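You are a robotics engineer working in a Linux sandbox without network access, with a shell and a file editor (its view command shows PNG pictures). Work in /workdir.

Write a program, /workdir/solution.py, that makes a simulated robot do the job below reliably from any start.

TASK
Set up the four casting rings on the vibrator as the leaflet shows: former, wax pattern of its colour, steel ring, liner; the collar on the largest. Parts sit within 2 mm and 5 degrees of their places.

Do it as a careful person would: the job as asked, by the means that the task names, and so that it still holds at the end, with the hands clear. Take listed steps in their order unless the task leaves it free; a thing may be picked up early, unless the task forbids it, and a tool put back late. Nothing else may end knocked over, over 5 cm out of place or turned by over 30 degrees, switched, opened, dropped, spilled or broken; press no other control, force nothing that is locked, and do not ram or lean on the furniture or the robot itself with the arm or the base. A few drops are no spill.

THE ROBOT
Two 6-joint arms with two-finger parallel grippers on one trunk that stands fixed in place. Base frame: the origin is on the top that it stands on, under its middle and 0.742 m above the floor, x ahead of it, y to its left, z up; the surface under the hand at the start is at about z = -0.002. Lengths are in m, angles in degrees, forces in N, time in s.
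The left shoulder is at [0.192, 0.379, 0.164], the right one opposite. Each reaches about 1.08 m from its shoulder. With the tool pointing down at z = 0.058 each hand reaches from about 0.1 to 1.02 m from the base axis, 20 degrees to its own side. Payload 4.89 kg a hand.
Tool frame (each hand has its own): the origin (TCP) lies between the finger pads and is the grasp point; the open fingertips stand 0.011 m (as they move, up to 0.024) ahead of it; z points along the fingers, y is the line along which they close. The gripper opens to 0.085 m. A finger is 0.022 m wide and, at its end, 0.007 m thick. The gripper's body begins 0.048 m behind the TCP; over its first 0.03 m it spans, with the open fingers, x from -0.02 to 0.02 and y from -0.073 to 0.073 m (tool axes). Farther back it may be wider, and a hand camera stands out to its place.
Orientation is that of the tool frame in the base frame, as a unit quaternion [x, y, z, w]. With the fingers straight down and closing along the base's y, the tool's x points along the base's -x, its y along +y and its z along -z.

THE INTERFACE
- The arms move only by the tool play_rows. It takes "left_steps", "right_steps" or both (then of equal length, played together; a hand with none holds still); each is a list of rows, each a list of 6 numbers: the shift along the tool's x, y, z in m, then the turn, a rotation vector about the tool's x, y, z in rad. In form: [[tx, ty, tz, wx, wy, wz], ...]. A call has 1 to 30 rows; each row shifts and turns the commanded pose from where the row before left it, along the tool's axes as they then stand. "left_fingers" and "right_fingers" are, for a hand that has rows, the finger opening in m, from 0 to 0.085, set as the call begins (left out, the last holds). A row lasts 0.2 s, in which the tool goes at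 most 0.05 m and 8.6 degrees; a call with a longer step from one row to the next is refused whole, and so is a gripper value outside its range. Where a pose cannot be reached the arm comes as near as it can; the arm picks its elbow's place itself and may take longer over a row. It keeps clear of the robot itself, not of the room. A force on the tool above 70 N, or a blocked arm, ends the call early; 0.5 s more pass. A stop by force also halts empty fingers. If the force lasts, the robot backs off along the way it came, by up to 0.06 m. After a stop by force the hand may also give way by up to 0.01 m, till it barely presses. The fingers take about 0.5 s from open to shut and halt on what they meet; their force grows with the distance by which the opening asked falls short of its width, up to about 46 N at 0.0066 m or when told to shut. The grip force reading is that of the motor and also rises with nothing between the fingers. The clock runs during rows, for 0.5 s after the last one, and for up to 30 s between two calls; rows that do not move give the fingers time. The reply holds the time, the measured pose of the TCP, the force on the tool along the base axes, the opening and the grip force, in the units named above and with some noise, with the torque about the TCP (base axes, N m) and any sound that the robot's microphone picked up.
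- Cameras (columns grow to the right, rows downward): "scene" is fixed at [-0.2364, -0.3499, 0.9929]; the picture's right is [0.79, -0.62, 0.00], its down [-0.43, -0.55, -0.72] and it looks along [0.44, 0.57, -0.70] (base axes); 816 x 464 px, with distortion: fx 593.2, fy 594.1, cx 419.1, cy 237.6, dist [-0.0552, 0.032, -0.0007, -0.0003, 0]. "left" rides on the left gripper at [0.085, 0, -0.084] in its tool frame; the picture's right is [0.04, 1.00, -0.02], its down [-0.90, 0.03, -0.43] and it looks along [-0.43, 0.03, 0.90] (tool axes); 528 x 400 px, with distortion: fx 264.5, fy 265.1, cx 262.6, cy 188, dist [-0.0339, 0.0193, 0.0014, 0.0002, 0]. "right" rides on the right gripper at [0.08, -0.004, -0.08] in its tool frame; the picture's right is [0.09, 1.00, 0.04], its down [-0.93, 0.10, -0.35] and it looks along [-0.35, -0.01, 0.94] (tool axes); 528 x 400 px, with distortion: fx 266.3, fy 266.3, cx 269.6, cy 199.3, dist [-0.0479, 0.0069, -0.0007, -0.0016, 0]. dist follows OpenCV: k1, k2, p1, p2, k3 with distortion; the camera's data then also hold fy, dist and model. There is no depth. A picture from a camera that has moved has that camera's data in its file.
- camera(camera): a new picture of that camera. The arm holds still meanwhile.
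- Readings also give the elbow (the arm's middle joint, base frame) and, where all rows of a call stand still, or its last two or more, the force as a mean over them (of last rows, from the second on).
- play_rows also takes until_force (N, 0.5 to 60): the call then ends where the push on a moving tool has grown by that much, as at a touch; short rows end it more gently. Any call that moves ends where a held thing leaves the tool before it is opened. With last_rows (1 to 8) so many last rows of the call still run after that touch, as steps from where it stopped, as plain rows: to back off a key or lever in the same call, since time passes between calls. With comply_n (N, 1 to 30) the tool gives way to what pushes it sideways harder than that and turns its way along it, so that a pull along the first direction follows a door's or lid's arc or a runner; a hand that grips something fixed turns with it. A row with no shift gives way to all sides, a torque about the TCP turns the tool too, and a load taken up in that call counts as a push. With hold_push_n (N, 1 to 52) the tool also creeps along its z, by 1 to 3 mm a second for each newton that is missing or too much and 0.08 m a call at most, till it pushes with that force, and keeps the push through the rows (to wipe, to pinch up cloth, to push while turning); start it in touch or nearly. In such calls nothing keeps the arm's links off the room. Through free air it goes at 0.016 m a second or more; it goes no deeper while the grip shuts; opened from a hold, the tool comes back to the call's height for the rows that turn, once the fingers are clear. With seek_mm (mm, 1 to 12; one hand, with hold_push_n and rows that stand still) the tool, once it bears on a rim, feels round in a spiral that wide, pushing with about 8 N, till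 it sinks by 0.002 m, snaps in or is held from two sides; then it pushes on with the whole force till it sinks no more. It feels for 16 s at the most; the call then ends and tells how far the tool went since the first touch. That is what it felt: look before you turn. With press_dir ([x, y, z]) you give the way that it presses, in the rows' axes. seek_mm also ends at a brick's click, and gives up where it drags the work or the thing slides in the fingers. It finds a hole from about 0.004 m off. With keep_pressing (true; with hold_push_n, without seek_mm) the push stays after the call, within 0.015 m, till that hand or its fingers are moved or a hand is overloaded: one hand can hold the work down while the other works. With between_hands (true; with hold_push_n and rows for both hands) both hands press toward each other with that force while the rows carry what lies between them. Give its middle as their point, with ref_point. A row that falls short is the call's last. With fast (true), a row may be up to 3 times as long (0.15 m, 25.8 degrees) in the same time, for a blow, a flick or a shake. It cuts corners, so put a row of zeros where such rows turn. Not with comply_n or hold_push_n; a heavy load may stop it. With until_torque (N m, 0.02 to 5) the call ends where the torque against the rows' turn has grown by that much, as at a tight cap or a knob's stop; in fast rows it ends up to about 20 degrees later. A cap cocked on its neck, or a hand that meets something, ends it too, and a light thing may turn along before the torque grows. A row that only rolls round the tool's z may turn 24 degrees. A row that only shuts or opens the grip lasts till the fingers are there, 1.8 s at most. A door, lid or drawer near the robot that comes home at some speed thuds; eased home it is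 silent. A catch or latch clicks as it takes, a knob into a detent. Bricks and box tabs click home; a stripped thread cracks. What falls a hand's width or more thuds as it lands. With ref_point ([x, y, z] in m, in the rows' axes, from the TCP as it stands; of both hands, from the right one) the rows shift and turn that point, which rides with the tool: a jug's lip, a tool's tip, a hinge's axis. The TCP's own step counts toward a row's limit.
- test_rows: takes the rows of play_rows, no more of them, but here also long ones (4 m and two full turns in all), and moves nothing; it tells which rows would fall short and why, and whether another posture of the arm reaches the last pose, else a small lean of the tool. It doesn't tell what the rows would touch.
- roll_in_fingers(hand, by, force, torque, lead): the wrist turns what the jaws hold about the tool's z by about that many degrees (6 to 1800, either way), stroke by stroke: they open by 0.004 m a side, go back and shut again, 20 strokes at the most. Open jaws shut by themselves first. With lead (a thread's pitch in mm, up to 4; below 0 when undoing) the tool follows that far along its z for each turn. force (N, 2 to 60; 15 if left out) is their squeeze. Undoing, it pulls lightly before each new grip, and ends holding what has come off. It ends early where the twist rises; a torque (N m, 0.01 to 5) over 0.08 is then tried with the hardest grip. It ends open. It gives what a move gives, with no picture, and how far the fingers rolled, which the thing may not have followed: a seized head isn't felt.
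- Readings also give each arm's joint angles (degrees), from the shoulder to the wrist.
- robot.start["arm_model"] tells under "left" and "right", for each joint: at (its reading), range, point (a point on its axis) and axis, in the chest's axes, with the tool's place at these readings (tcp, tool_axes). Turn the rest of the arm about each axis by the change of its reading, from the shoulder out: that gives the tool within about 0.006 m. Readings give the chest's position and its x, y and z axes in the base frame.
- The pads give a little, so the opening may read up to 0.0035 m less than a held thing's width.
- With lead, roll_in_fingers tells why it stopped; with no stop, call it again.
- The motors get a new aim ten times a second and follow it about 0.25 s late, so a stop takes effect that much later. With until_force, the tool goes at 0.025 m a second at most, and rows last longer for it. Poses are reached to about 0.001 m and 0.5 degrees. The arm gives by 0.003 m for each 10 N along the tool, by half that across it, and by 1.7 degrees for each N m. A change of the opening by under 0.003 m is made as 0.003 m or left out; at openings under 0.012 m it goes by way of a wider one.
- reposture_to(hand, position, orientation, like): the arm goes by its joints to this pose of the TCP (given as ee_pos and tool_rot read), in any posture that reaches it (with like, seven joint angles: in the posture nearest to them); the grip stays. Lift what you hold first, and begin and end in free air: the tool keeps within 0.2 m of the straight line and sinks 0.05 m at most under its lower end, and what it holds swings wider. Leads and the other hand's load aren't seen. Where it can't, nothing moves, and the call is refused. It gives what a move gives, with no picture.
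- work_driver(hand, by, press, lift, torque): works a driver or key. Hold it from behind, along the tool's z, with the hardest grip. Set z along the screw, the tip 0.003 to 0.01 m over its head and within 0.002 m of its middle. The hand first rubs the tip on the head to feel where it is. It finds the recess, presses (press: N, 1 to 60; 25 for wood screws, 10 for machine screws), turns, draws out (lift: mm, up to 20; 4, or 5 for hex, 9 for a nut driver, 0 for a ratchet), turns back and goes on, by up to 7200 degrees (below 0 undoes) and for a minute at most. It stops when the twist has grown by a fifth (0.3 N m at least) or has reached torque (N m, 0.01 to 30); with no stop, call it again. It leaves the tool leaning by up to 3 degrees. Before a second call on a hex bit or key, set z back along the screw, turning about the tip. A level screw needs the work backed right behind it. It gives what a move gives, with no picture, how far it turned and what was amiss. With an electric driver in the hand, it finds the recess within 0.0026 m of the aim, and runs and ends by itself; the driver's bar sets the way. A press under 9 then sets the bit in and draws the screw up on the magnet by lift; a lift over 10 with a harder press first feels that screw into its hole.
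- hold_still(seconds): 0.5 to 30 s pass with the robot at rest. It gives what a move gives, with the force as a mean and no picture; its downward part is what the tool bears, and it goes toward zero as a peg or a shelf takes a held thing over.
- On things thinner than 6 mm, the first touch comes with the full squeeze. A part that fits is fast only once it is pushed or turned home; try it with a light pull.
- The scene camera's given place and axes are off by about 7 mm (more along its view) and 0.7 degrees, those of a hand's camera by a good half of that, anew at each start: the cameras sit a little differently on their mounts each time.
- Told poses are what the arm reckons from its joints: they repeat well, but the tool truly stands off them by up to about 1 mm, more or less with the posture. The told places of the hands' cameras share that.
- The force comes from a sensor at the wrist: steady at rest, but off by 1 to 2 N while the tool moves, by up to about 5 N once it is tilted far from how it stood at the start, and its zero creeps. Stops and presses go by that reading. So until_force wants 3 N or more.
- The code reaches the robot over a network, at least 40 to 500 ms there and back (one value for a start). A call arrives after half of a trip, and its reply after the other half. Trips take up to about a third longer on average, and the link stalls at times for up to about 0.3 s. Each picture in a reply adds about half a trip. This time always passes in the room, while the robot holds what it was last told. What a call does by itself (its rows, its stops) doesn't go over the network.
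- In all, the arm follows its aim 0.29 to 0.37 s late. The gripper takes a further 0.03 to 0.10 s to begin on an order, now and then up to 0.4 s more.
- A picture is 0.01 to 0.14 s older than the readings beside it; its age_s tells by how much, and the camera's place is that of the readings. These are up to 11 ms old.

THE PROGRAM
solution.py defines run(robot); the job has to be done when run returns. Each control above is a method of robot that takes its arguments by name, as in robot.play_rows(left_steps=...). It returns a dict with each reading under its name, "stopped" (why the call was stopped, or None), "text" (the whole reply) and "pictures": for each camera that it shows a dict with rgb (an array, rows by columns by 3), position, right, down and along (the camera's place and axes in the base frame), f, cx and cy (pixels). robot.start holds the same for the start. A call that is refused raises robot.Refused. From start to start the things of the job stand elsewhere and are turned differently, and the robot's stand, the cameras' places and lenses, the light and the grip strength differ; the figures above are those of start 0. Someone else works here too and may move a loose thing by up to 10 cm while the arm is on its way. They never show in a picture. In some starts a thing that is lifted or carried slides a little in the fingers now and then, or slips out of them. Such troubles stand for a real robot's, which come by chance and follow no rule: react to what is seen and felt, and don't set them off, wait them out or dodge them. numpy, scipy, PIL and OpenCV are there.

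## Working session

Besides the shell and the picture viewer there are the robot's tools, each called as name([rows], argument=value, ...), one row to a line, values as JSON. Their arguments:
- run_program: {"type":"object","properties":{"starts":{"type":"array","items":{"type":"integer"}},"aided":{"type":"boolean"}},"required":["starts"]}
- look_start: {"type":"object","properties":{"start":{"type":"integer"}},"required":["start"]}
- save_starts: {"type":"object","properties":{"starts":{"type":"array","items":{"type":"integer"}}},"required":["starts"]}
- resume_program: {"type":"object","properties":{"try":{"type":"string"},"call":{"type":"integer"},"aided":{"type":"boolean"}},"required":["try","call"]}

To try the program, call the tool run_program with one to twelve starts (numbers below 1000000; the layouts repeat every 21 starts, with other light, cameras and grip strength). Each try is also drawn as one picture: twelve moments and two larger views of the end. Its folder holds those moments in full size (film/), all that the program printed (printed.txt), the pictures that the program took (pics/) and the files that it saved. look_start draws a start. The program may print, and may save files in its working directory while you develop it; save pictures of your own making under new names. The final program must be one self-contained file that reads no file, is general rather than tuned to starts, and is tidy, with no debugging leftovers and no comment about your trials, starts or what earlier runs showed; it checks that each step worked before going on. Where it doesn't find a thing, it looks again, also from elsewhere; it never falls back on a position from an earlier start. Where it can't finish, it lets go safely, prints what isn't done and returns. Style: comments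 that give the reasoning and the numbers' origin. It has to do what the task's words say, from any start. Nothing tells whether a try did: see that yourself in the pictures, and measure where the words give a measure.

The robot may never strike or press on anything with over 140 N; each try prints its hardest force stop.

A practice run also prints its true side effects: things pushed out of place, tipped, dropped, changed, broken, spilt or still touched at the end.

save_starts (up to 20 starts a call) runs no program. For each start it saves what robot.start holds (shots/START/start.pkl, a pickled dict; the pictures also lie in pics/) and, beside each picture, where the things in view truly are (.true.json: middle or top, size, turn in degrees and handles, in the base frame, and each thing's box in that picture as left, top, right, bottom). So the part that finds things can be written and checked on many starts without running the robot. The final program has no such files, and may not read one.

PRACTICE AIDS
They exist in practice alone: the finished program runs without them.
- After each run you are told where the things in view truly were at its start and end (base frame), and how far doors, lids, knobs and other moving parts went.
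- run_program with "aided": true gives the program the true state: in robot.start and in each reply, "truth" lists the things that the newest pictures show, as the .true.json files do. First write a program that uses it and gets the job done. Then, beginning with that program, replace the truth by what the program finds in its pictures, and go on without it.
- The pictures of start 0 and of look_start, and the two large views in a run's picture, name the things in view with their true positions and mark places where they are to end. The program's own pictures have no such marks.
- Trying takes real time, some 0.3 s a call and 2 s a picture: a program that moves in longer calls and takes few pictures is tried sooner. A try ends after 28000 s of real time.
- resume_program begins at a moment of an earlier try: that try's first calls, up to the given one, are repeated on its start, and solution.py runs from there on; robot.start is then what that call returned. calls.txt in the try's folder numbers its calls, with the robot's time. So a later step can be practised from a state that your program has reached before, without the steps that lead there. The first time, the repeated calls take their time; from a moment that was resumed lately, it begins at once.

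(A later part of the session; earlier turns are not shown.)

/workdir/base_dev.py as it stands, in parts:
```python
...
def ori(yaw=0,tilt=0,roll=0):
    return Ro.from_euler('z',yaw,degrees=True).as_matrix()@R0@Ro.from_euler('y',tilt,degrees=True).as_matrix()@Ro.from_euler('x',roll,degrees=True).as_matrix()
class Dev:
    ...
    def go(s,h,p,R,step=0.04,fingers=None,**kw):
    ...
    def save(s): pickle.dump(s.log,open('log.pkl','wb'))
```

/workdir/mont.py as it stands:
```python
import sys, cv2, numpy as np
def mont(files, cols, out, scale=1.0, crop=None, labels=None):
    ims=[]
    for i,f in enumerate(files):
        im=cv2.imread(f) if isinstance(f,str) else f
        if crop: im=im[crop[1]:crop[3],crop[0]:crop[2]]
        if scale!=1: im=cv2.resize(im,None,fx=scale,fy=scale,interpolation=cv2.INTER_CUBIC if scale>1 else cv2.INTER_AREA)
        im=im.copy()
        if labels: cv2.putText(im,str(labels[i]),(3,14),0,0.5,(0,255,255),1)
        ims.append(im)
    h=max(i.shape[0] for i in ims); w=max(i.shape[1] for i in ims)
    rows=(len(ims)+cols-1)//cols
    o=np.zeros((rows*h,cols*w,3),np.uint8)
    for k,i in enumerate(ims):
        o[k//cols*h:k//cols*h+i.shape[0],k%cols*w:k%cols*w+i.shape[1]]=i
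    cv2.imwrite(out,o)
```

View /workdir/tmp/a.png

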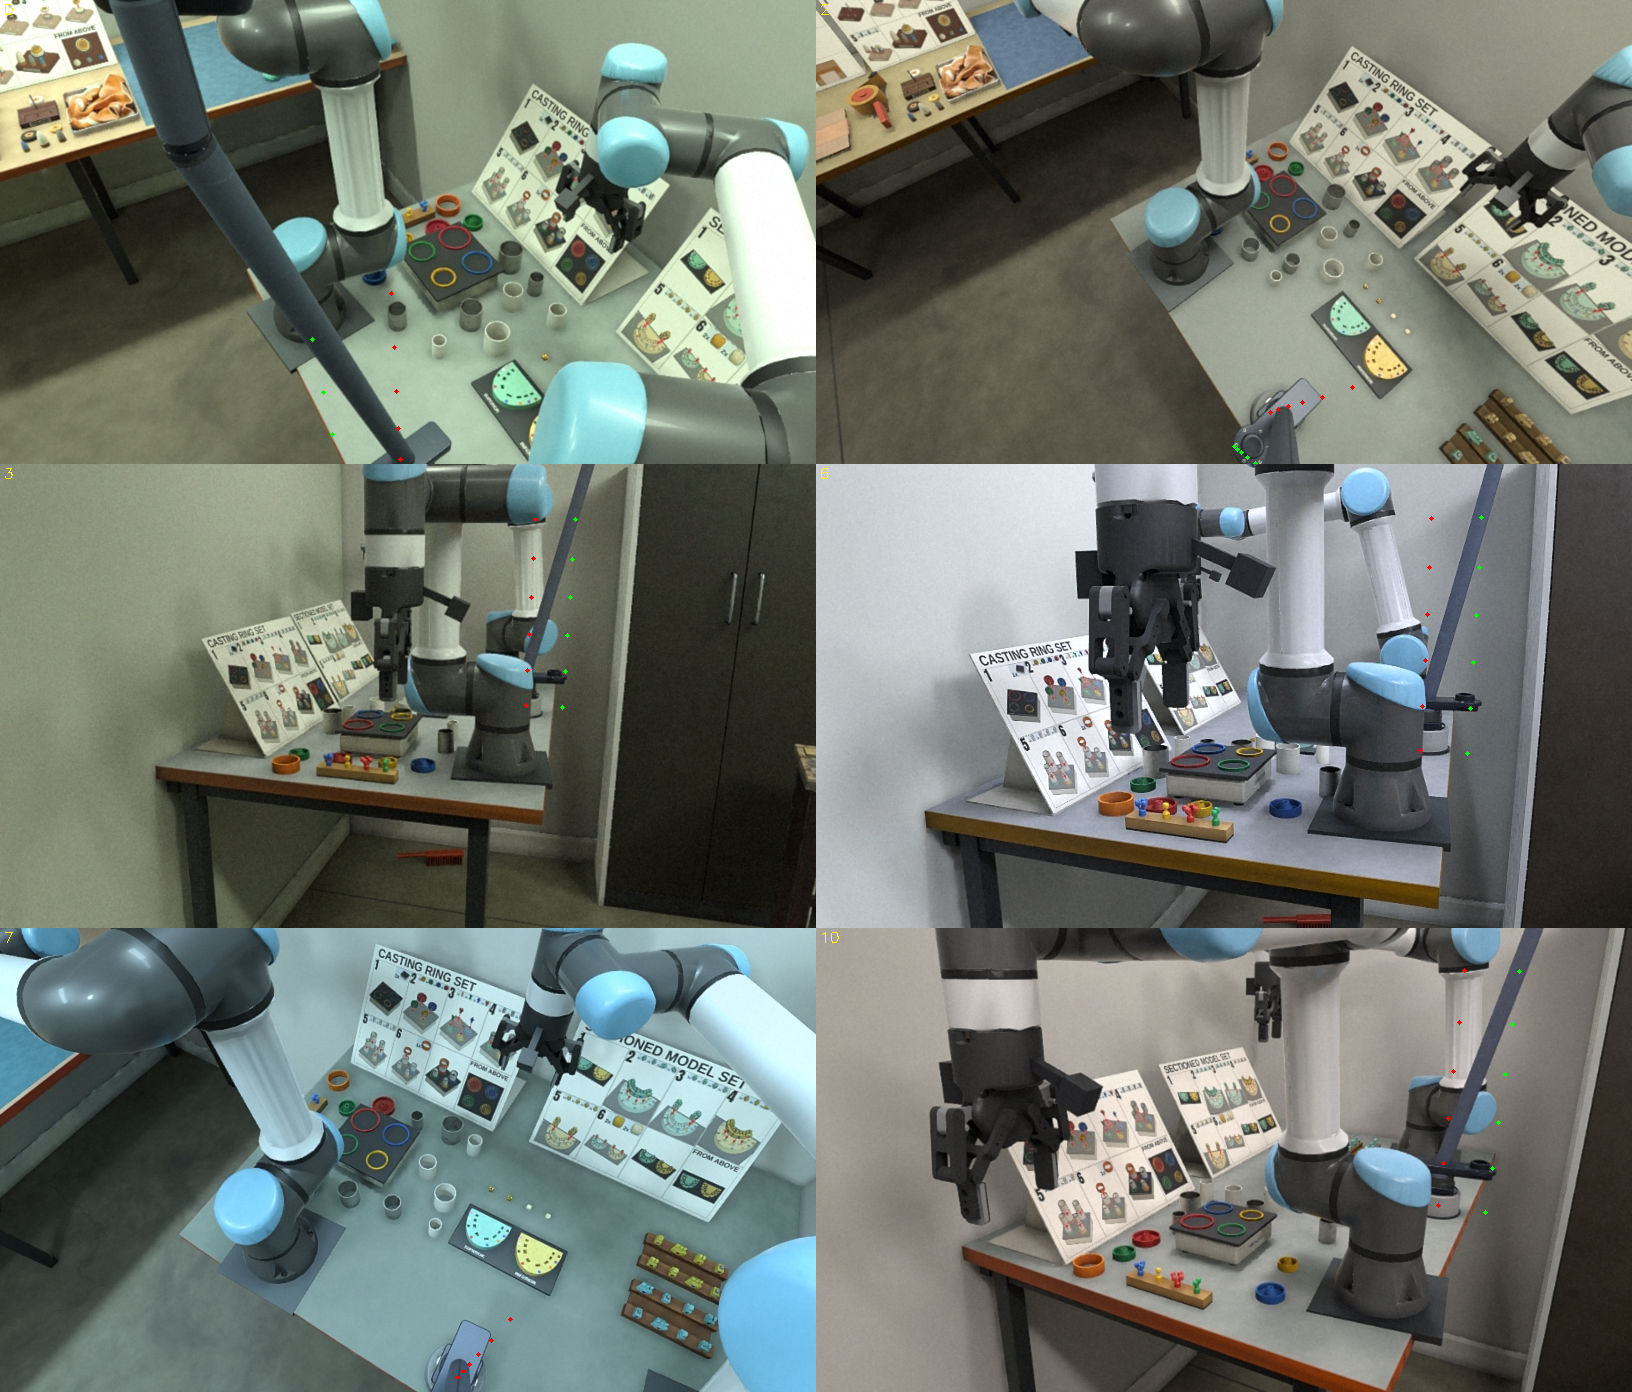

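```bash
cd /workdir
cat base_dev.py > solution.py; cat >> solution.py <<'E'
def run(robot):
    d=Dev(robot)
    T={t['name']:t for t in robot.start['truth']}
    def pic(h,tag):
        d.last=robot.hold_still(seconds=0.5)
        o=d.pic(h,tag); T.update({t['name']:t for t in o['truth']}); return o
    p=d.cmd['right'][0]; d.go('right',[p[0],p[1],0.36],ori()); d.go('right',[0.40,-0.25,0.36],ori())
    p=d.cmd['left'][0]; d.go('left',[p[0],p[1],0.33],ori()); d.go('left',[0.42,0.62,0.33],ori())
    for x,y in ((0.47,0.52),(0.36,0.52),(0.36,0.34),(0.47,0.34),(0.47,0.16),(0.34,0.16)):
        d.go('left',[x,y,0.24],ori(0,15)); pic('left','survey')
    P=np.array([t['centre'] for n,t in T.items() if 'former' in n or 'casting' in n])
    V=(P.min(0)+P.max(0))/2; V[0]+=0.01
    for yaw,tilt,z in ((0,0,.17),(0,20,.15),(70,0,.17),(140,10,.17),(70,15,.15),(-70,0,.17),(-140,10,.17),(-70,15,.15)):
        a=np.radians(yaw); d.go('left',[V[0]+0.02*np.cos(a),V[1]+0.02*np.sin(a),z],ori(yaw,tilt)); pic('left','vib')
    for n in ('large ring liner','large casting ring','green rubber former','red rubber former','orange overflow collar','blue wax pattern','red wax pattern'):
        if n not in T: continue
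        c=T[n]['centre']
        d.go('left',[c[0],c[1],0.13],ori(0))
        for yaw in (-110,0,110):
            a=np.radians(yaw); d.go('left',[c[0]+0.01*np.cos(a),c[1]+0.01*np.sin(a),0.085],ori(yaw)); pic('left',n)
        d.go('left',[c[0],c[1],0.13],ori(110))
    d.go('left',[0.45,0.42,0.2],ori())
    rng=np.random.default_rng(int(abs(robot.start['left_ee_pos'][2])*1e4)); tests=[]
    def scan(h,pa,pb,R):
        p0,Ra=d.cmd[h]; pa=np.array(pa); pb=np.array(pb)
        rows=[list(map(float,Ra.T@(pa-p0)))+list(map(float,Ro.from_matrix(Ra.T@R).as_rotvec()))]
        rows+=[list(map(float,R.T@(pb-pa)/29))+[0,0,0]]*29
        t=time.time(); o=robot.test_rows(**{h+'_steps':rows}); tests.append((h,pa,pb,R,o['text'],d.last)); print(round(time.time()-t,1),o['text'][:300])
    for k in range(12):
        a=rng.uniform(-0.8,0.8); u=np.array([np.cos(a),np.sin(a),0]); z=rng.uniform(0.02,0.15); b=np.array([.06,.42,z])
        scan('left',b+0.33*u,b+0.156*u,ori(rng.uniform(-120,150),rng.choice([0,0,10,20,30])))
    d.save(); pickle.dump((T,tests),open('tests.pkl','wb'))
E
```

```text
(no output)
```

run_program(starts=[8,7,13], aided=true)

```text
start 8: the program ran to its end; ended at 216 s after 136 calls; force stops 0; side effects: none; picture: runs/005_start8/film.png
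truly, at the start (base frame, m): red rubber former middle [0.408, 0.465, 0.004], turned -97.0 degrees; red wax pattern middle [0.33, 0.539, 0.023], turned -97.0 degrees; large casting ring middle [0.449, 0.194, 0.023], turned -97.0 degrees; large ring liner middle [0.275, 0.208, 0.021], turned -96.0 degrees; blue wax pattern middle [0.414, 0.528, 0.023], turned -97.0 degrees; medium casting ring middle [0.2, 0.294, 0.021], turned -82.0 degrees; medium ring liner middle [0.34, 0.131, 0.019], turned -120.0 degrees; green rubber former middle [0.483, 0.407, 0.004], turned -85.0 degrees; small casting ring middle [0.179, 0.227, 0.019], turned -105.0 degrees; small ring liner middle [0.459, 0.127, 0.018], turned -96.0 degrees; yellow rubber former middle [0.338, 0.464, 0.004], turned -102.0 degrees; yellow wax pattern middle [0.372, 0.534, 0.023], turned -97.0 degrees; mini casting ring middle [0.357, 0.195, 0.018], turned -123.0 degrees; mini ring liner middle [0.161, 0.14, 0.016], turned -128.0 degrees; orange overflow collar middle [0.492, 0.517, 0.006], turned 172.0 degrees; gold crown middle [0.356, 0.051, -0.002], turned -97.0 degrees
truly, at the end (base frame, m): red rubber former middle [0.408, 0.465, 0.004], turned -97.0 degrees; red wax pattern middle [0.33, 0.539, 0.023], turned -97.0 degrees; large casting ring middle [0.449, 0.194, 0.023], turned -97.0 degrees; large ring liner middle [0.275, 0.208, 0.021], turned -96.0 degrees; blue rubber former middle [0.202, 0.495, 0.004], turned -82.0 degrees; blue wax pattern middle [0.414, 0.528, 0.023], turned -97.0 degrees; medium casting ring middle [0.2, 0.294, 0.021], turned -82.0 degrees; medium ring liner middle [0.34, 0.131, 0.019], turned -120.0 degrees; green rubber former middle [0.483, 0.407, 0.004], turned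 -85.0 degrees; green wax pattern middle [0.289, 0.544, 0.023], turned -97.0 degrees; small casting ring middle [0.179, 0.227, 0.019], turned -105.0 degrees; small ring liner middle [0.459, 0.127, 0.018], turned -96.0 degrees; yellow rubber former middle [0.338, 0.464, 0.004], turned -102.0 degrees; yellow wax pattern middle [0.372, 0.534, 0.023], turned -97.0 degrees; mini casting ring middle [0.357, 0.195, 0.018], turned -123.0 degrees; mini ring liner middle [0.161, 0.14, 0.016], turned -128.0 degrees
uld meet the robot's body; short by 0.005 m and 0.0 degrees; no clear posture reaches the last pose from here; it does with the tool turned by [0.0, 15.0, 2.0] degrees about the base axes)
0.2 left hand would fall short: row 26, 27, 28, 29, 30 (row 26: the arm would meet the robot's body; short by 0.008 m and 0.0 degrees; no clear posture reaches the last pose from here; it does with the tool turned by [-8.0, 12.0, 5.0] degrees about the base axes)
0.2 left hand would fall short: row 20, 21, 22, 23, 24, 25, 26, 27, 28, 29, 30 (row 20: the arm would meet the robot's body; short by 0.008 m and 0.0 degrees; no clear posture reaches the last pose from here; it does with the tool turned by [-2.0, 30.0, 0.0] degrees about the base axes)
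0.2 left hand would fall short: row 24, 25, 26, 27, 28, 29, 30 (row 24: the arm would meet the robot's body; short by 0.008 m and 0.0 degrees; no clear posture reaches the last pose from here; it does with the tool turned by [5.0, 14.0, -2.0] degrees about the base axes)
0.3 left hand would fall short: row 18, 19, 20, 21, 22, 23, 24, 25, 26, 27, 28, 29, 30 (row 18: the arm would meet the robot's body; short by 0.003 m and 0.0 degrees; no clear posture reaches the last pose from here; it does with the tool turned by [7.0, 13.0, 3.0] degrees about the base axes)
0.2 left hand would fall short: row 20, 21, 22, 23, 24, 25, 26, 27, 28, 29, 30 (row 20: the arm would meet the robot's body; short by 0.003 m and 0.0 degrees; no clear posture reaches the last pose from here; it does with the tool turned by [-5.0, 29.0, -4.0] degrees about the base axes)
0.3 left hand would fall short: row 12, 13, 14, 15, 16, 17, 18, 19, 20, 21, 22, 23, 24, 25, 26, 27, 28, 29, 30 (row 12: the arm would meet the robot's body; short by 0.005 m and 0.0 degrees; no clear posture reaches the last pose from here; it does with the tool turned by [-4.0, 29.0, 5.0] degrees about
0.2 left hand would fall short: row 20, 21, 22, 23, 24, 25, 26, 27, 28, 29, 30 (row 20: joint 6 at its end (1 is at the shoulder); short by 0.007 m and 0.0 degrees; no clear posture reaches the last pose from here; it does with the tool turned by [7.0, 13.0, 0.0] degrees about the base axes)
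0.3 left hand would fall short: row 13, 14, 15, 16, 17, 18, 19, 20, 21, 22, 23, 24, 25, 26, 27, 28, 29, 30 (row 13: the arm would meet the robot's body; short by 0.008 m and 0.0 degrees; no clear posture reaches the last pose from here; it does with the tool turned by [-23.0, 17.0, -10.0] degrees about

start 7: the program ran to its end; ended at 210 s after 136 calls; force stops 0; side effects: none; picture: runs/005_start7/film.png
truly, at the start (base frame, m): red rubber former middle [0.482, 0.408, 0.009], turned -93.0 degrees; red wax pattern middle [0.333, 0.565, 0.027], turned -94.0 degrees; large casting ring middle [0.477, 0.219, 0.026], turned -104.0 degrees; large ring liner middle [0.306, 0.161, 0.025], turned -114.0 degrees; blue wax pattern middle [0.412, 0.559, 0.027], turned -94.0 degrees; medium casting ring middle [0.223, 0.35, 0.025], turned -87.0 degrees; medium ring liner middle [0.36, 0.227, 0.023], turned -77.0 degrees; green rubber former middle [0.437, 0.488, 0.009], turned -108.0 degrees; green wax pattern middle [0.294, 0.568, 0.027], turned -94.0 degrees; small casting ring middle [0.238, 0.251, 0.023], turned -98.0 degrees; small ring liner middle [0.463, 0.156, 0.022], turned -107.0 degrees; yellow rubber former middle [0.352, 0.503, 0.009], turned -112.0 degrees; yellow wax pattern middle [0.373, 0.563, 0.027], turned -94.0 degrees; mini casting ring middle [0.468, 0.307, 0.022], turned -88.0 degrees; mini ring liner middle [0.235, 0.151, 0.02], turned -78.0 degrees; orange overflow collar middle [0.505, 0.557, 0.01], turned 171.0 degrees
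truly, at the end (base frame, m): red rubber former middle [0.482, 0.408, 0.009], turned -93.0 degrees; red wax pattern middle [0.333, 0.565, 0.027], turned -94.0 degrees; large casting ring middle [0.477, 0.219, 0.026], turned -104.0 degrees; large ring liner middle [0.306, 0.161, 0.025], turned -114.0 degrees; blue rubber former middle [0.205, 0.455, 0.009], turned -114.0 degrees; blue wax pattern middle [0.412, 0.559, 0.027], turned -94.0 degrees; medium casting ring middle [0.223, 0.35, 0.025], turned -87.0 degrees; medium ring liner middle [0.36, 0.227, 0.023], turned -77.0 degrees; green rubber former middle [0.437, 0.488, 0.009], turned -108.0 degrees; green wax pattern middle [0.294, 0.568, 0.027], turned -94.0 degrees; small casting ring middle [0.238, 0.251, 0.023], turned -98.0 degrees; small ring liner middle [0.463, 0.156, 0.022], turned -107.0 degrees; yellow rubber former middle [0.352, 0.503, 0.009], turned -112.0 degrees; yellow wax pattern middle [0.373, 0.563, 0.027], turned -94.0 degrees; mini casting ring middle [0.468, 0.307, 0.022], turned -88.0 degrees; mini ring liner middle [0.235, 0.151, 0.02], turned -78.0 degrees
 and 0.0 degrees; no clear posture reaches the last pose from here; it does with the tool turned by [-4.0, 30.0, 0.0] degrees about the base axes)
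0.2 left hand would fall short: row 22, 23, 24, 25, 26, 27, 28, 29, 30 (row 22: the arm would meet the robot's body; short by 0.003 m and 0.0 degrees; no clear posture reaches the last pose from here; it does with the tool turned by [14.0, 4.0, 0.0] degrees about the base axes)
0.2 every row is in reach
0.2 left hand would fall short: row 25, 26, 27, 28, 29, 30 (row 25: the arm would meet the robot's body; short by 0.006 m and 0.0 degrees; no clear posture reaches the last pose from here; it does with the tool turned by [5.0, 14.0, 0.0] degrees about the base axes)
0.3 left hand would fall short: row 7, 8, 9, 10, 11, 12, 13, 14, 15, 16, 17, 18, 19, 20, 21, 22, 23, 24, 25, 26, 27, 28, 29, 30 (row 7: the arm would meet the robot's body; short by 0.005 m and 0.0 degrees; no clear posture reaches the last pose from here; it does with the tool turned by [21.0, 21.0, 0.
0.2 left hand would fall short: row 15, 16, 17, 18, 19, 20, 21, 22, 23, 24, 25, 26, 27, 28, 29, 30 (row 15: the arm would meet the robot's body; short by 0.007 m and 0.0 degrees; no clear posture reaches the last pose from here; it does with the tool turned by [-20.0, 22.0, 0.0] degrees about the base a
0.2 left hand would fall short: row 27, 28, 29, 30 (row 27: the arm would meet the robot's body; short by 0.006 m and 0.0 degrees; no clear posture reaches the last pose from here; it does with the tool turned by [6.0, 13.0, 3.0] degrees about the base axes)
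0.2 left hand would fall short: row 23, 24, 25, 26, 27, 28, 29, 30 (row 23: the arm would meet the robot's body; short by 0.004 m and 0.0 degrees; no clear posture reaches the last pose from here; it does with the tool turned by [-6.0, 13.0, 3.0] degrees about the base axes)
0.2 every row is in reach
0.3 left hand would fall short: row 17, 18, 19, 20, 21, 22, 23, 24, 25, 26, 27, 28, 29, 30 (row 17: the arm would meet the robot's body; short by 0.004 m and 0.0 degrees; no clear posture reaches the last pose from here; it does with the tool turned by [19.0, 23.0, 0.0] degrees about the base axes)
0.1 every row is in reach
0.2 left hand would fall short: row 21, 22, 23, 24, 25, 26, 27, 28, 29, 30 (row 21: the arm would meet the robot's body; short by 0.004 m and 0.0 degrees; no clear posture reaches the last pose from here; it does with the tool turned by [-6.0, 29.0, 0.0] degrees about the base axes)

start 13: the program ran to its end; ended at 186 s after 136 calls; force stops 0; side effects: none; picture: runs/005_start13/film.png
truly, at the start (base frame, m): red rubber former middle [0.497, 0.352, 0.004], turned -89.0 degrees; red wax pattern middle [0.365, 0.556, 0.021], turned -97.0 degrees; large casting ring middle [0.499, 0.264, 0.02], turned -97.0 degrees; large ring liner middle [0.248, 0.24, 0.019], turned -111.0 degrees; blue rubber former middle [0.262, 0.511, 0.004], turned -83.0 degrees; blue wax pattern middle [0.438, 0.546, 0.021], turned -97.0 degrees; medium casting ring middle [0.232, 0.354, 0.019], turned -84.0 degrees; medium ring liner middle [0.393, 0.163, 0.017], turned -103.0 degrees; green rubber former middle [0.493, 0.467, 0.004], turned -81.0 degrees; green wax pattern middle [0.328, 0.56, 0.021], turned -97.0 degrees; small casting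 ring middle [0.311, 0.222, 0.017], turned -116.0 degrees; small ring liner middle [0.512, 0.113, 0.016], turned -83.0 degrees; yellow rubber former middle [0.367, 0.497, 0.004], turned -120.0 degrees; yellow wax pattern middle [0.401, 0.552, 0.021], turned -97.0 degrees; mini casting ring middle [0.405, 0.213, 0.016], turned -97.0 degrees; orange overflow collar middle [0.546, 0.533, 0.005], turned 172.0 degrees
truly, at the end (base frame, m): red rubber former middle [0.497, 0.352, 0.004], turned -89.0 degrees; red wax pattern middle [0.365, 0.556, 0.021], turned -97.0 degrees; large casting ring middle [0.499, 0.264, 0.02], turned -97.0 degrees; large ring liner middle [0.248, 0.24, 0.019], turned -111.0 degrees; blue rubber former middle [0.262, 0.511, 0.004], turned -83.0 degrees; blue wax pattern middle [0.438, 0.546, 0.021], turned -97.0 degrees; medium casting ring middle [0.232, 0.354, 0.019], turned -84.0 degrees; medium ring liner middle [0.393, 0.163, 0.017], turned -103.0 degrees; green rubber former middle [0.493, 0.467, 0.004], turned -81.0 degrees; green wax pattern middle [0.328, 0.56, 0.021], turned -97.0 degrees; small casting ring middle [0.311, 0.222, 0.017], turned -116.0 degrees; small ring liner middle [0.512, 0.113, 0.016], turned -83.0 degrees; yellow rubber former middle [0.367, 0.497, 0.004], turned -120.0 degrees; yellow wax pattern middle [0.401, 0.552, 0.021], turned -97.0 degrees; mini casting ring middle [0.405, 0.213, 0.016], turned -97.0 degrees; orange overflow collar middle [0.546, 0.533, 0.005], turned 172.0 degrees
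-0.3, -0.1, -1.0] 0.0851 0.0 []
left t 185.6 to [0.45 0.42 0.2 ] err [-2.   1.1  0.1] [0.23 0.11 0.11] None [0.1, -0.5, -0.5] 0.0851 0.0 []
0.2 left hand would fall short: row 18, 19, 20, 21, 22, 23, 24, 25, 26, 27, 28, 29, 30 (row 18: the arm would meet the robot's body; short by 0.008 m and 0.0 degrees; no clear posture reaches the last pose from here; it does with the tool turned by [9.0, 29.0, 0.0] degrees about the base axes)
0.2 left hand would fall short: row 17, 18, 19, 20, 21, 22, 23, 24, 25, 26, 27, 28, 29, 30 (row 17: the arm would meet the robot's body; short by 0.003 m and 0.0 degrees; no clear posture reaches the last pose from here; it does with the tool turned by [2.0, 28.0, -10.0] degrees about the base axes)
0.2 left hand would fall short: row 16, 17, 18, 19, 20, 21, 22, 23, 24, 25, 26, 27, 28, 29, 30 (row 16: the arm would meet the robot's body; short by 0.005 m and 0.0 degrees; no clear posture reaches the last pose from here; it does with the tool turned by [-23.0, 20.0, 0.0] degrees about the base axes)
0.1 every row is in reach
0.1 left hand would fall short: row 24, 25, 26, 27, 28, 29, 30 (row 24: the arm would meet the robot's body; short by 0.006 m and 0.0 degrees; no clear posture reaches the last pose from here; it does with the tool turned by [-9.0, 29.0, 0.0] degrees about the base axes)
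0.2 left hand would fall short: row 22, 23, 24, 25, 26, 27, 28, 29, 30 (row 22: the arm would meet the robot's body; short by 0.005 m and 0.0 degrees; no clear posture reaches the last pose from here; it does with the tool turned by [-8.0, 13.0, 0.0] degrees about the base axes)
0.1 every row is in reach
0.1 every row is in reach
0.1 left hand would fall short: row 25, 26, 27, 28, 29, 30 (row 25: the arm would meet the robot's body; short by 0.008 m and 0.0 degrees; no clear posture reaches the last pose from here; it does with the tool turned by [-7.0, 11.0, 8.0] degrees about the base axes)
0.1 left hand would fall short: row 22, 23, 24, 25, 26, 27, 28, 29, 30 (row 22: the arm would meet the robot's body; short by 0.006 m and 0.0 degrees; no clear posture reaches the last pose from here; it does with the tool turned by [10.0, 28.0, 0.0] degrees about the base axes)
0.1 left hand would fall short: row 28, 29, 30 (row 28: the arm would meet the robot's body; short by 0.008 m and 0.0 degrees; no clear posture reaches the last pose from here; it does with the tool turned by [1.0, 15.0, 3.0] degrees about the base axes)
0.1 every row is in reach
```

```bash
cd /workdir; head -24 runs/005_start8/printed.txt | cut -c1-150; python3 - <<'E'
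import pickle,cv2
from mont import *
ims=[];lab=[]
for s in (8,7,13):
    L=pickle.load(open(f'runs/005_start{s}/log.pkl','rb'))
    for k in (1,2,5,7):
        ims.append(L[k][2]['pictures']['left']['rgb'][...,::-1]); lab.append(f'{s}:{k}')
mont(ims,4,'tmp/a.png',0.9,labels=lab)
E
```

```text
right t 1.2 to [0.4738 0.0378 0.36  ] err [-0.1 -0.2  0.2] [ 0.23  0.   -0.11] None [-0.3, 0.2, 0.1] 0.0852 0.1 []
right t 3.7 to [ 0.4  -0.25  0.36] err [-1.  -0.1 -0.2] [ 0.23 -0.11 -0.11] None [0.4, 0.1, 0.0] 0.0852 0.0 []
left t 4.8 to [0.2084 0.9173 0.33  ] err [-0.8  0.2  0.6] [-0.11  0.    0.  ] None [0.5, -0.1, -0.1] 0.0852 0.0 []
left t 7.7 to [0.42 0.62 0.33] err [-0.2 -0.3  0.4] [0.11 0.23 0.  ] None [-0.2, 0.1, 0.3] 0.0852 0.1 []
left t 9.4 to [0.47 0.52 0.24] err [-0.6 -0.1  0. ] [ 0.11  0.06 -0.01] None [0.0, -0.7, 0.2] 0.0852 0.1 []
left t 12.5 to [0.36 0.52 0.24] err [-0.8  0.2  0.1] [-0.11 -0.3   0.01] None [0.3, -0.5, 0.0] 0.0852 0.0 []
left t 16.1 to [0.36 0.34 0.24] err [-0.5  0.   1. ] [ 0.23 -0.07 -0.03] None [0.1, -0.7, 0.4] 0.0852 0.1 []
left t 19.2 to [0.47 0.34 0.24] err [-0.5 -0.1  0.9] [0.   0.06 0.  ] None [0.0, -0.4, 0.6] 0.0852 0.0 []
left t 22.9 to [0.47 0.16 0.24] err [-0.9  0.1  0.7] [ 0.   -0.18  0.  ] None [0.4, -0.1, -0.1] 0.0852 0.0 []
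left t 26.2 to [0.34 0.16 0.24] err [-1.  -0.2  1.2] [ 0.   -0.18  0.  ] None [1.0, -0.3, 0.0] 0.0852 0.1 []
left t 30.0 to [0.4295 0.3445 0.17  ] err [-0.4  0.6  0.3] [-0.23  0.11  0.  ] None [0.5, -0.4, 0.2] 0.0852 0.0 []
left t 33.1 to [0.4295 0.3445 0.15  ] err [-0.4  0.6  1.4] [ 0.11 -0.08 -0.02] None [0.5, -0.2, 0.6] 0.0852 0.1 []
left t 37.7 to [0.4163 0.3633 0.17  ] err [-0.94  0.31  0.6 ] [ 0.07 -0.09  0.05] None [-0.3, -0.6, 0.1] 0.0852 0.0 []
left t 42.0 to [0.3942 0.3574 0.17  ] err [-0.38  0.54  0.5 ] [-0.25  0.08  0.05] None [0.8, 0.8, -0.2] 0.0852 0.1 []
left t 46.5 to [0.4163 0.3633 0.15  ] err [-0.64  0.31  1.3 ] [-0.01  0.    0.04] None [0.2, 0.6, -0.5] 0.0852 0.1 []
left t 52.6 to [0.4163 0.3257 0.17  ] err [-0.14 -0.31  0.6 ] [0.32 0.06 0.11] None [0.1, 0.1, 0.3] 0.0852 0.0 []
left t 57.0 to [0.3942 0.3316 0.17  ] err [-0.08  0.46  0.8 ] [ 0.03 -0.   -0.07] None [0.5, -0.1, 1.1] 0.0852 0.1 []
left t 61.3 to [0.4163 0.3257 0.15  ] err [-0.14 -0.01  1.1 ] [ 0.2  -0.01  0.3 ] None [-0.9, -0.3, 1.4] 0.0852 0.0 []
left t 65.7 to [0.275 0.208 0.13 ] err [-0.3  0.1  0.9] [0.   0.23 0.34] None [0.4, 0.3, 0.5] 0.0852 0.1 []
left t 69.4 to [0.2716 0.1986 0.085 ] err [-0.48 -0.2   0.8 ] [-0.07  0.09  0.05] None [0.2, -0.1, 0.7] 0.0852 0.2 []
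left t 74.7 to [0.285 0.208 0.085] err [-0.5 -0.1  0.7] [0.11 0.   0.23] None [0.4, 0.2, 0.6] 0.0852 0.2 []
left t 80.1 to [0.2716 0.2174 0.085 ] err [-0.18  0.7   1.4 ] [ 0.07  0.09 -0.05] None [0.1, -0.7, 0.5] 0.0852 0.0 []
left t 83.0 to [0.275 0.208 0.13 ] err [-0.6  0.   1.2] [ 0.07  0.09 -0.05] None [-0.1, 0.1, 0.4] 0.0852 0.0 []
left t 86.7 to [0.449 0.194 0.13 ] err [0.4 0.4 1.2] [-0.11  0.   -0.11] None [-0.4, 0.1, 0.9] 0.0852 0.0 []
```

View /workdir/tmp/a.png

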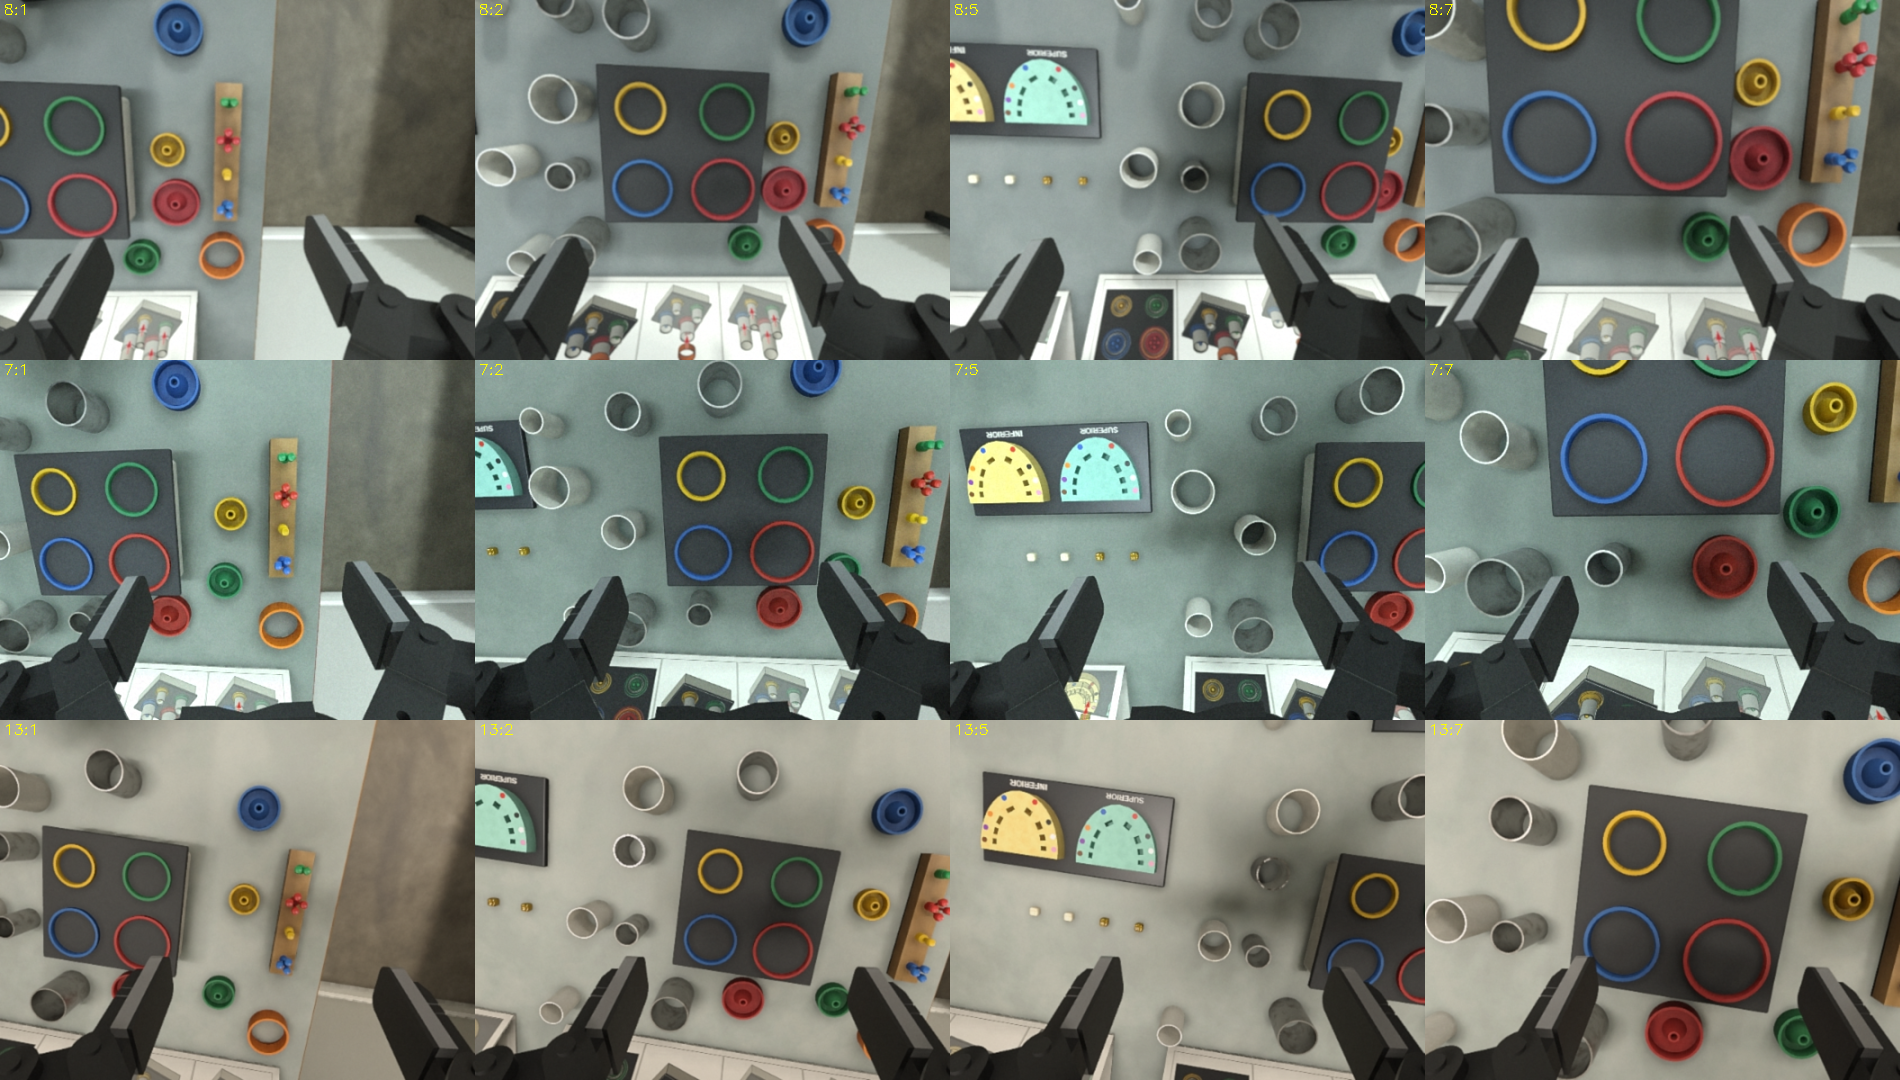

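```bash
cd /workdir; python3 - <<'E'
import pickle,cv2,numpy as np
from mont import *
from scipy.spatial.transform import Rotation as Ro
np.set_printoptions(precision=5,suppress=True,linewidth=200)
for s in (8,7,13):
    L=pickle.load(open(f'runs/005_start{s}/log.pkl','rb'))
    A=[];B=[]
    for tag,h,o,last in L:
        c=o['pictures'][h]; R=Ro.from_quat(last[h+'_tool_rot']).as_matrix()
        A.append(R.T@(c['position']-np.array(last[h+'_ee_pos']))); B.append(R.T@np.array([c['right'],c['down'],c['along']]).T)
    B=Ro.from_matrix(B); print(np.mean(A,0),np.std(A,0)*1000,np.degrees((B*B.mean().inv()).as_rotvec().std(0)))
    print({k:v for k,v in c.items() if k!='rgb'})
L=pickle.load(open(f'runs/005_start7/log.pkl','rb'))
ims=[L[k][2]['pictures']['left']['rgb'][60:330,120:400,::-1] for k in (15,18,21,24,26,27,29,31,32,34,14,17)]
mont(ims,4,'tmp/a.png',1.7)
E
```

```text
[ 0.07672  0.00735 -0.07673] [0.12672 0.20872 0.15872] [0.05289 0.05681 0.03697]
{'position': array([0.3441, 0.4755, 0.1637]), 'right': array([-0.9528, -0.2898,  0.0909]), 'down': array([-0.2139,  0.8525,  0.477 ]), 'along': array([-0.2158,  0.435 , -0.8742]), 'f': 283.4, 'cx': 263.5, 'cy': 200.1, 'fy': 283.8, 'dist': array([-0.0024, -0.0136,  0.    , -0.0007,  0.    ]), 'model': 'radial', 'age_s': 0.039}
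[ 0.07732  0.00549 -0.07679] [0.18347 0.16165 0.18212] [0.06684 0.06511 0.03264]
{'position': array([0.3485, 0.5012, 0.1637]), 'right': array([-0.9632, -0.2685, -0.0125]), 'down': array([-0.2404,  0.8394,  0.4874]), 'along': array([-0.1204,  0.4725, -0.8731]), 'f': 307.7, 'cx': 262.0, 'cy': 208.2, 'fy': 307.1, 'dist': array([-0.0475,  0.0122,  0.0001, -0.0013,  0.    ]), 'model': 'radial', 'age_s': 0.029}
[ 0.08315 -0.00473 -0.07879] [0.16632 0.14952 0.17097] [0.06832 0.07929 0.03848]
{'position': array([0.3922, 0.4904, 0.1653]), 'right': array([-0.9305, -0.3609, -0.0622]), 'down': array([-0.3486,  0.8207,  0.4527]), 'along': array([-0.1123,  0.4429, -0.8896]), 'f': 312.4, 'cx': 267.6, 'cy': 203.1, 'fy': 312.8, 'dist': array([ 0.0007, -0.0083, -0.0012,  0.0003,  0.    ]), 'model': 'radial', 'age_s': 0.03}
```

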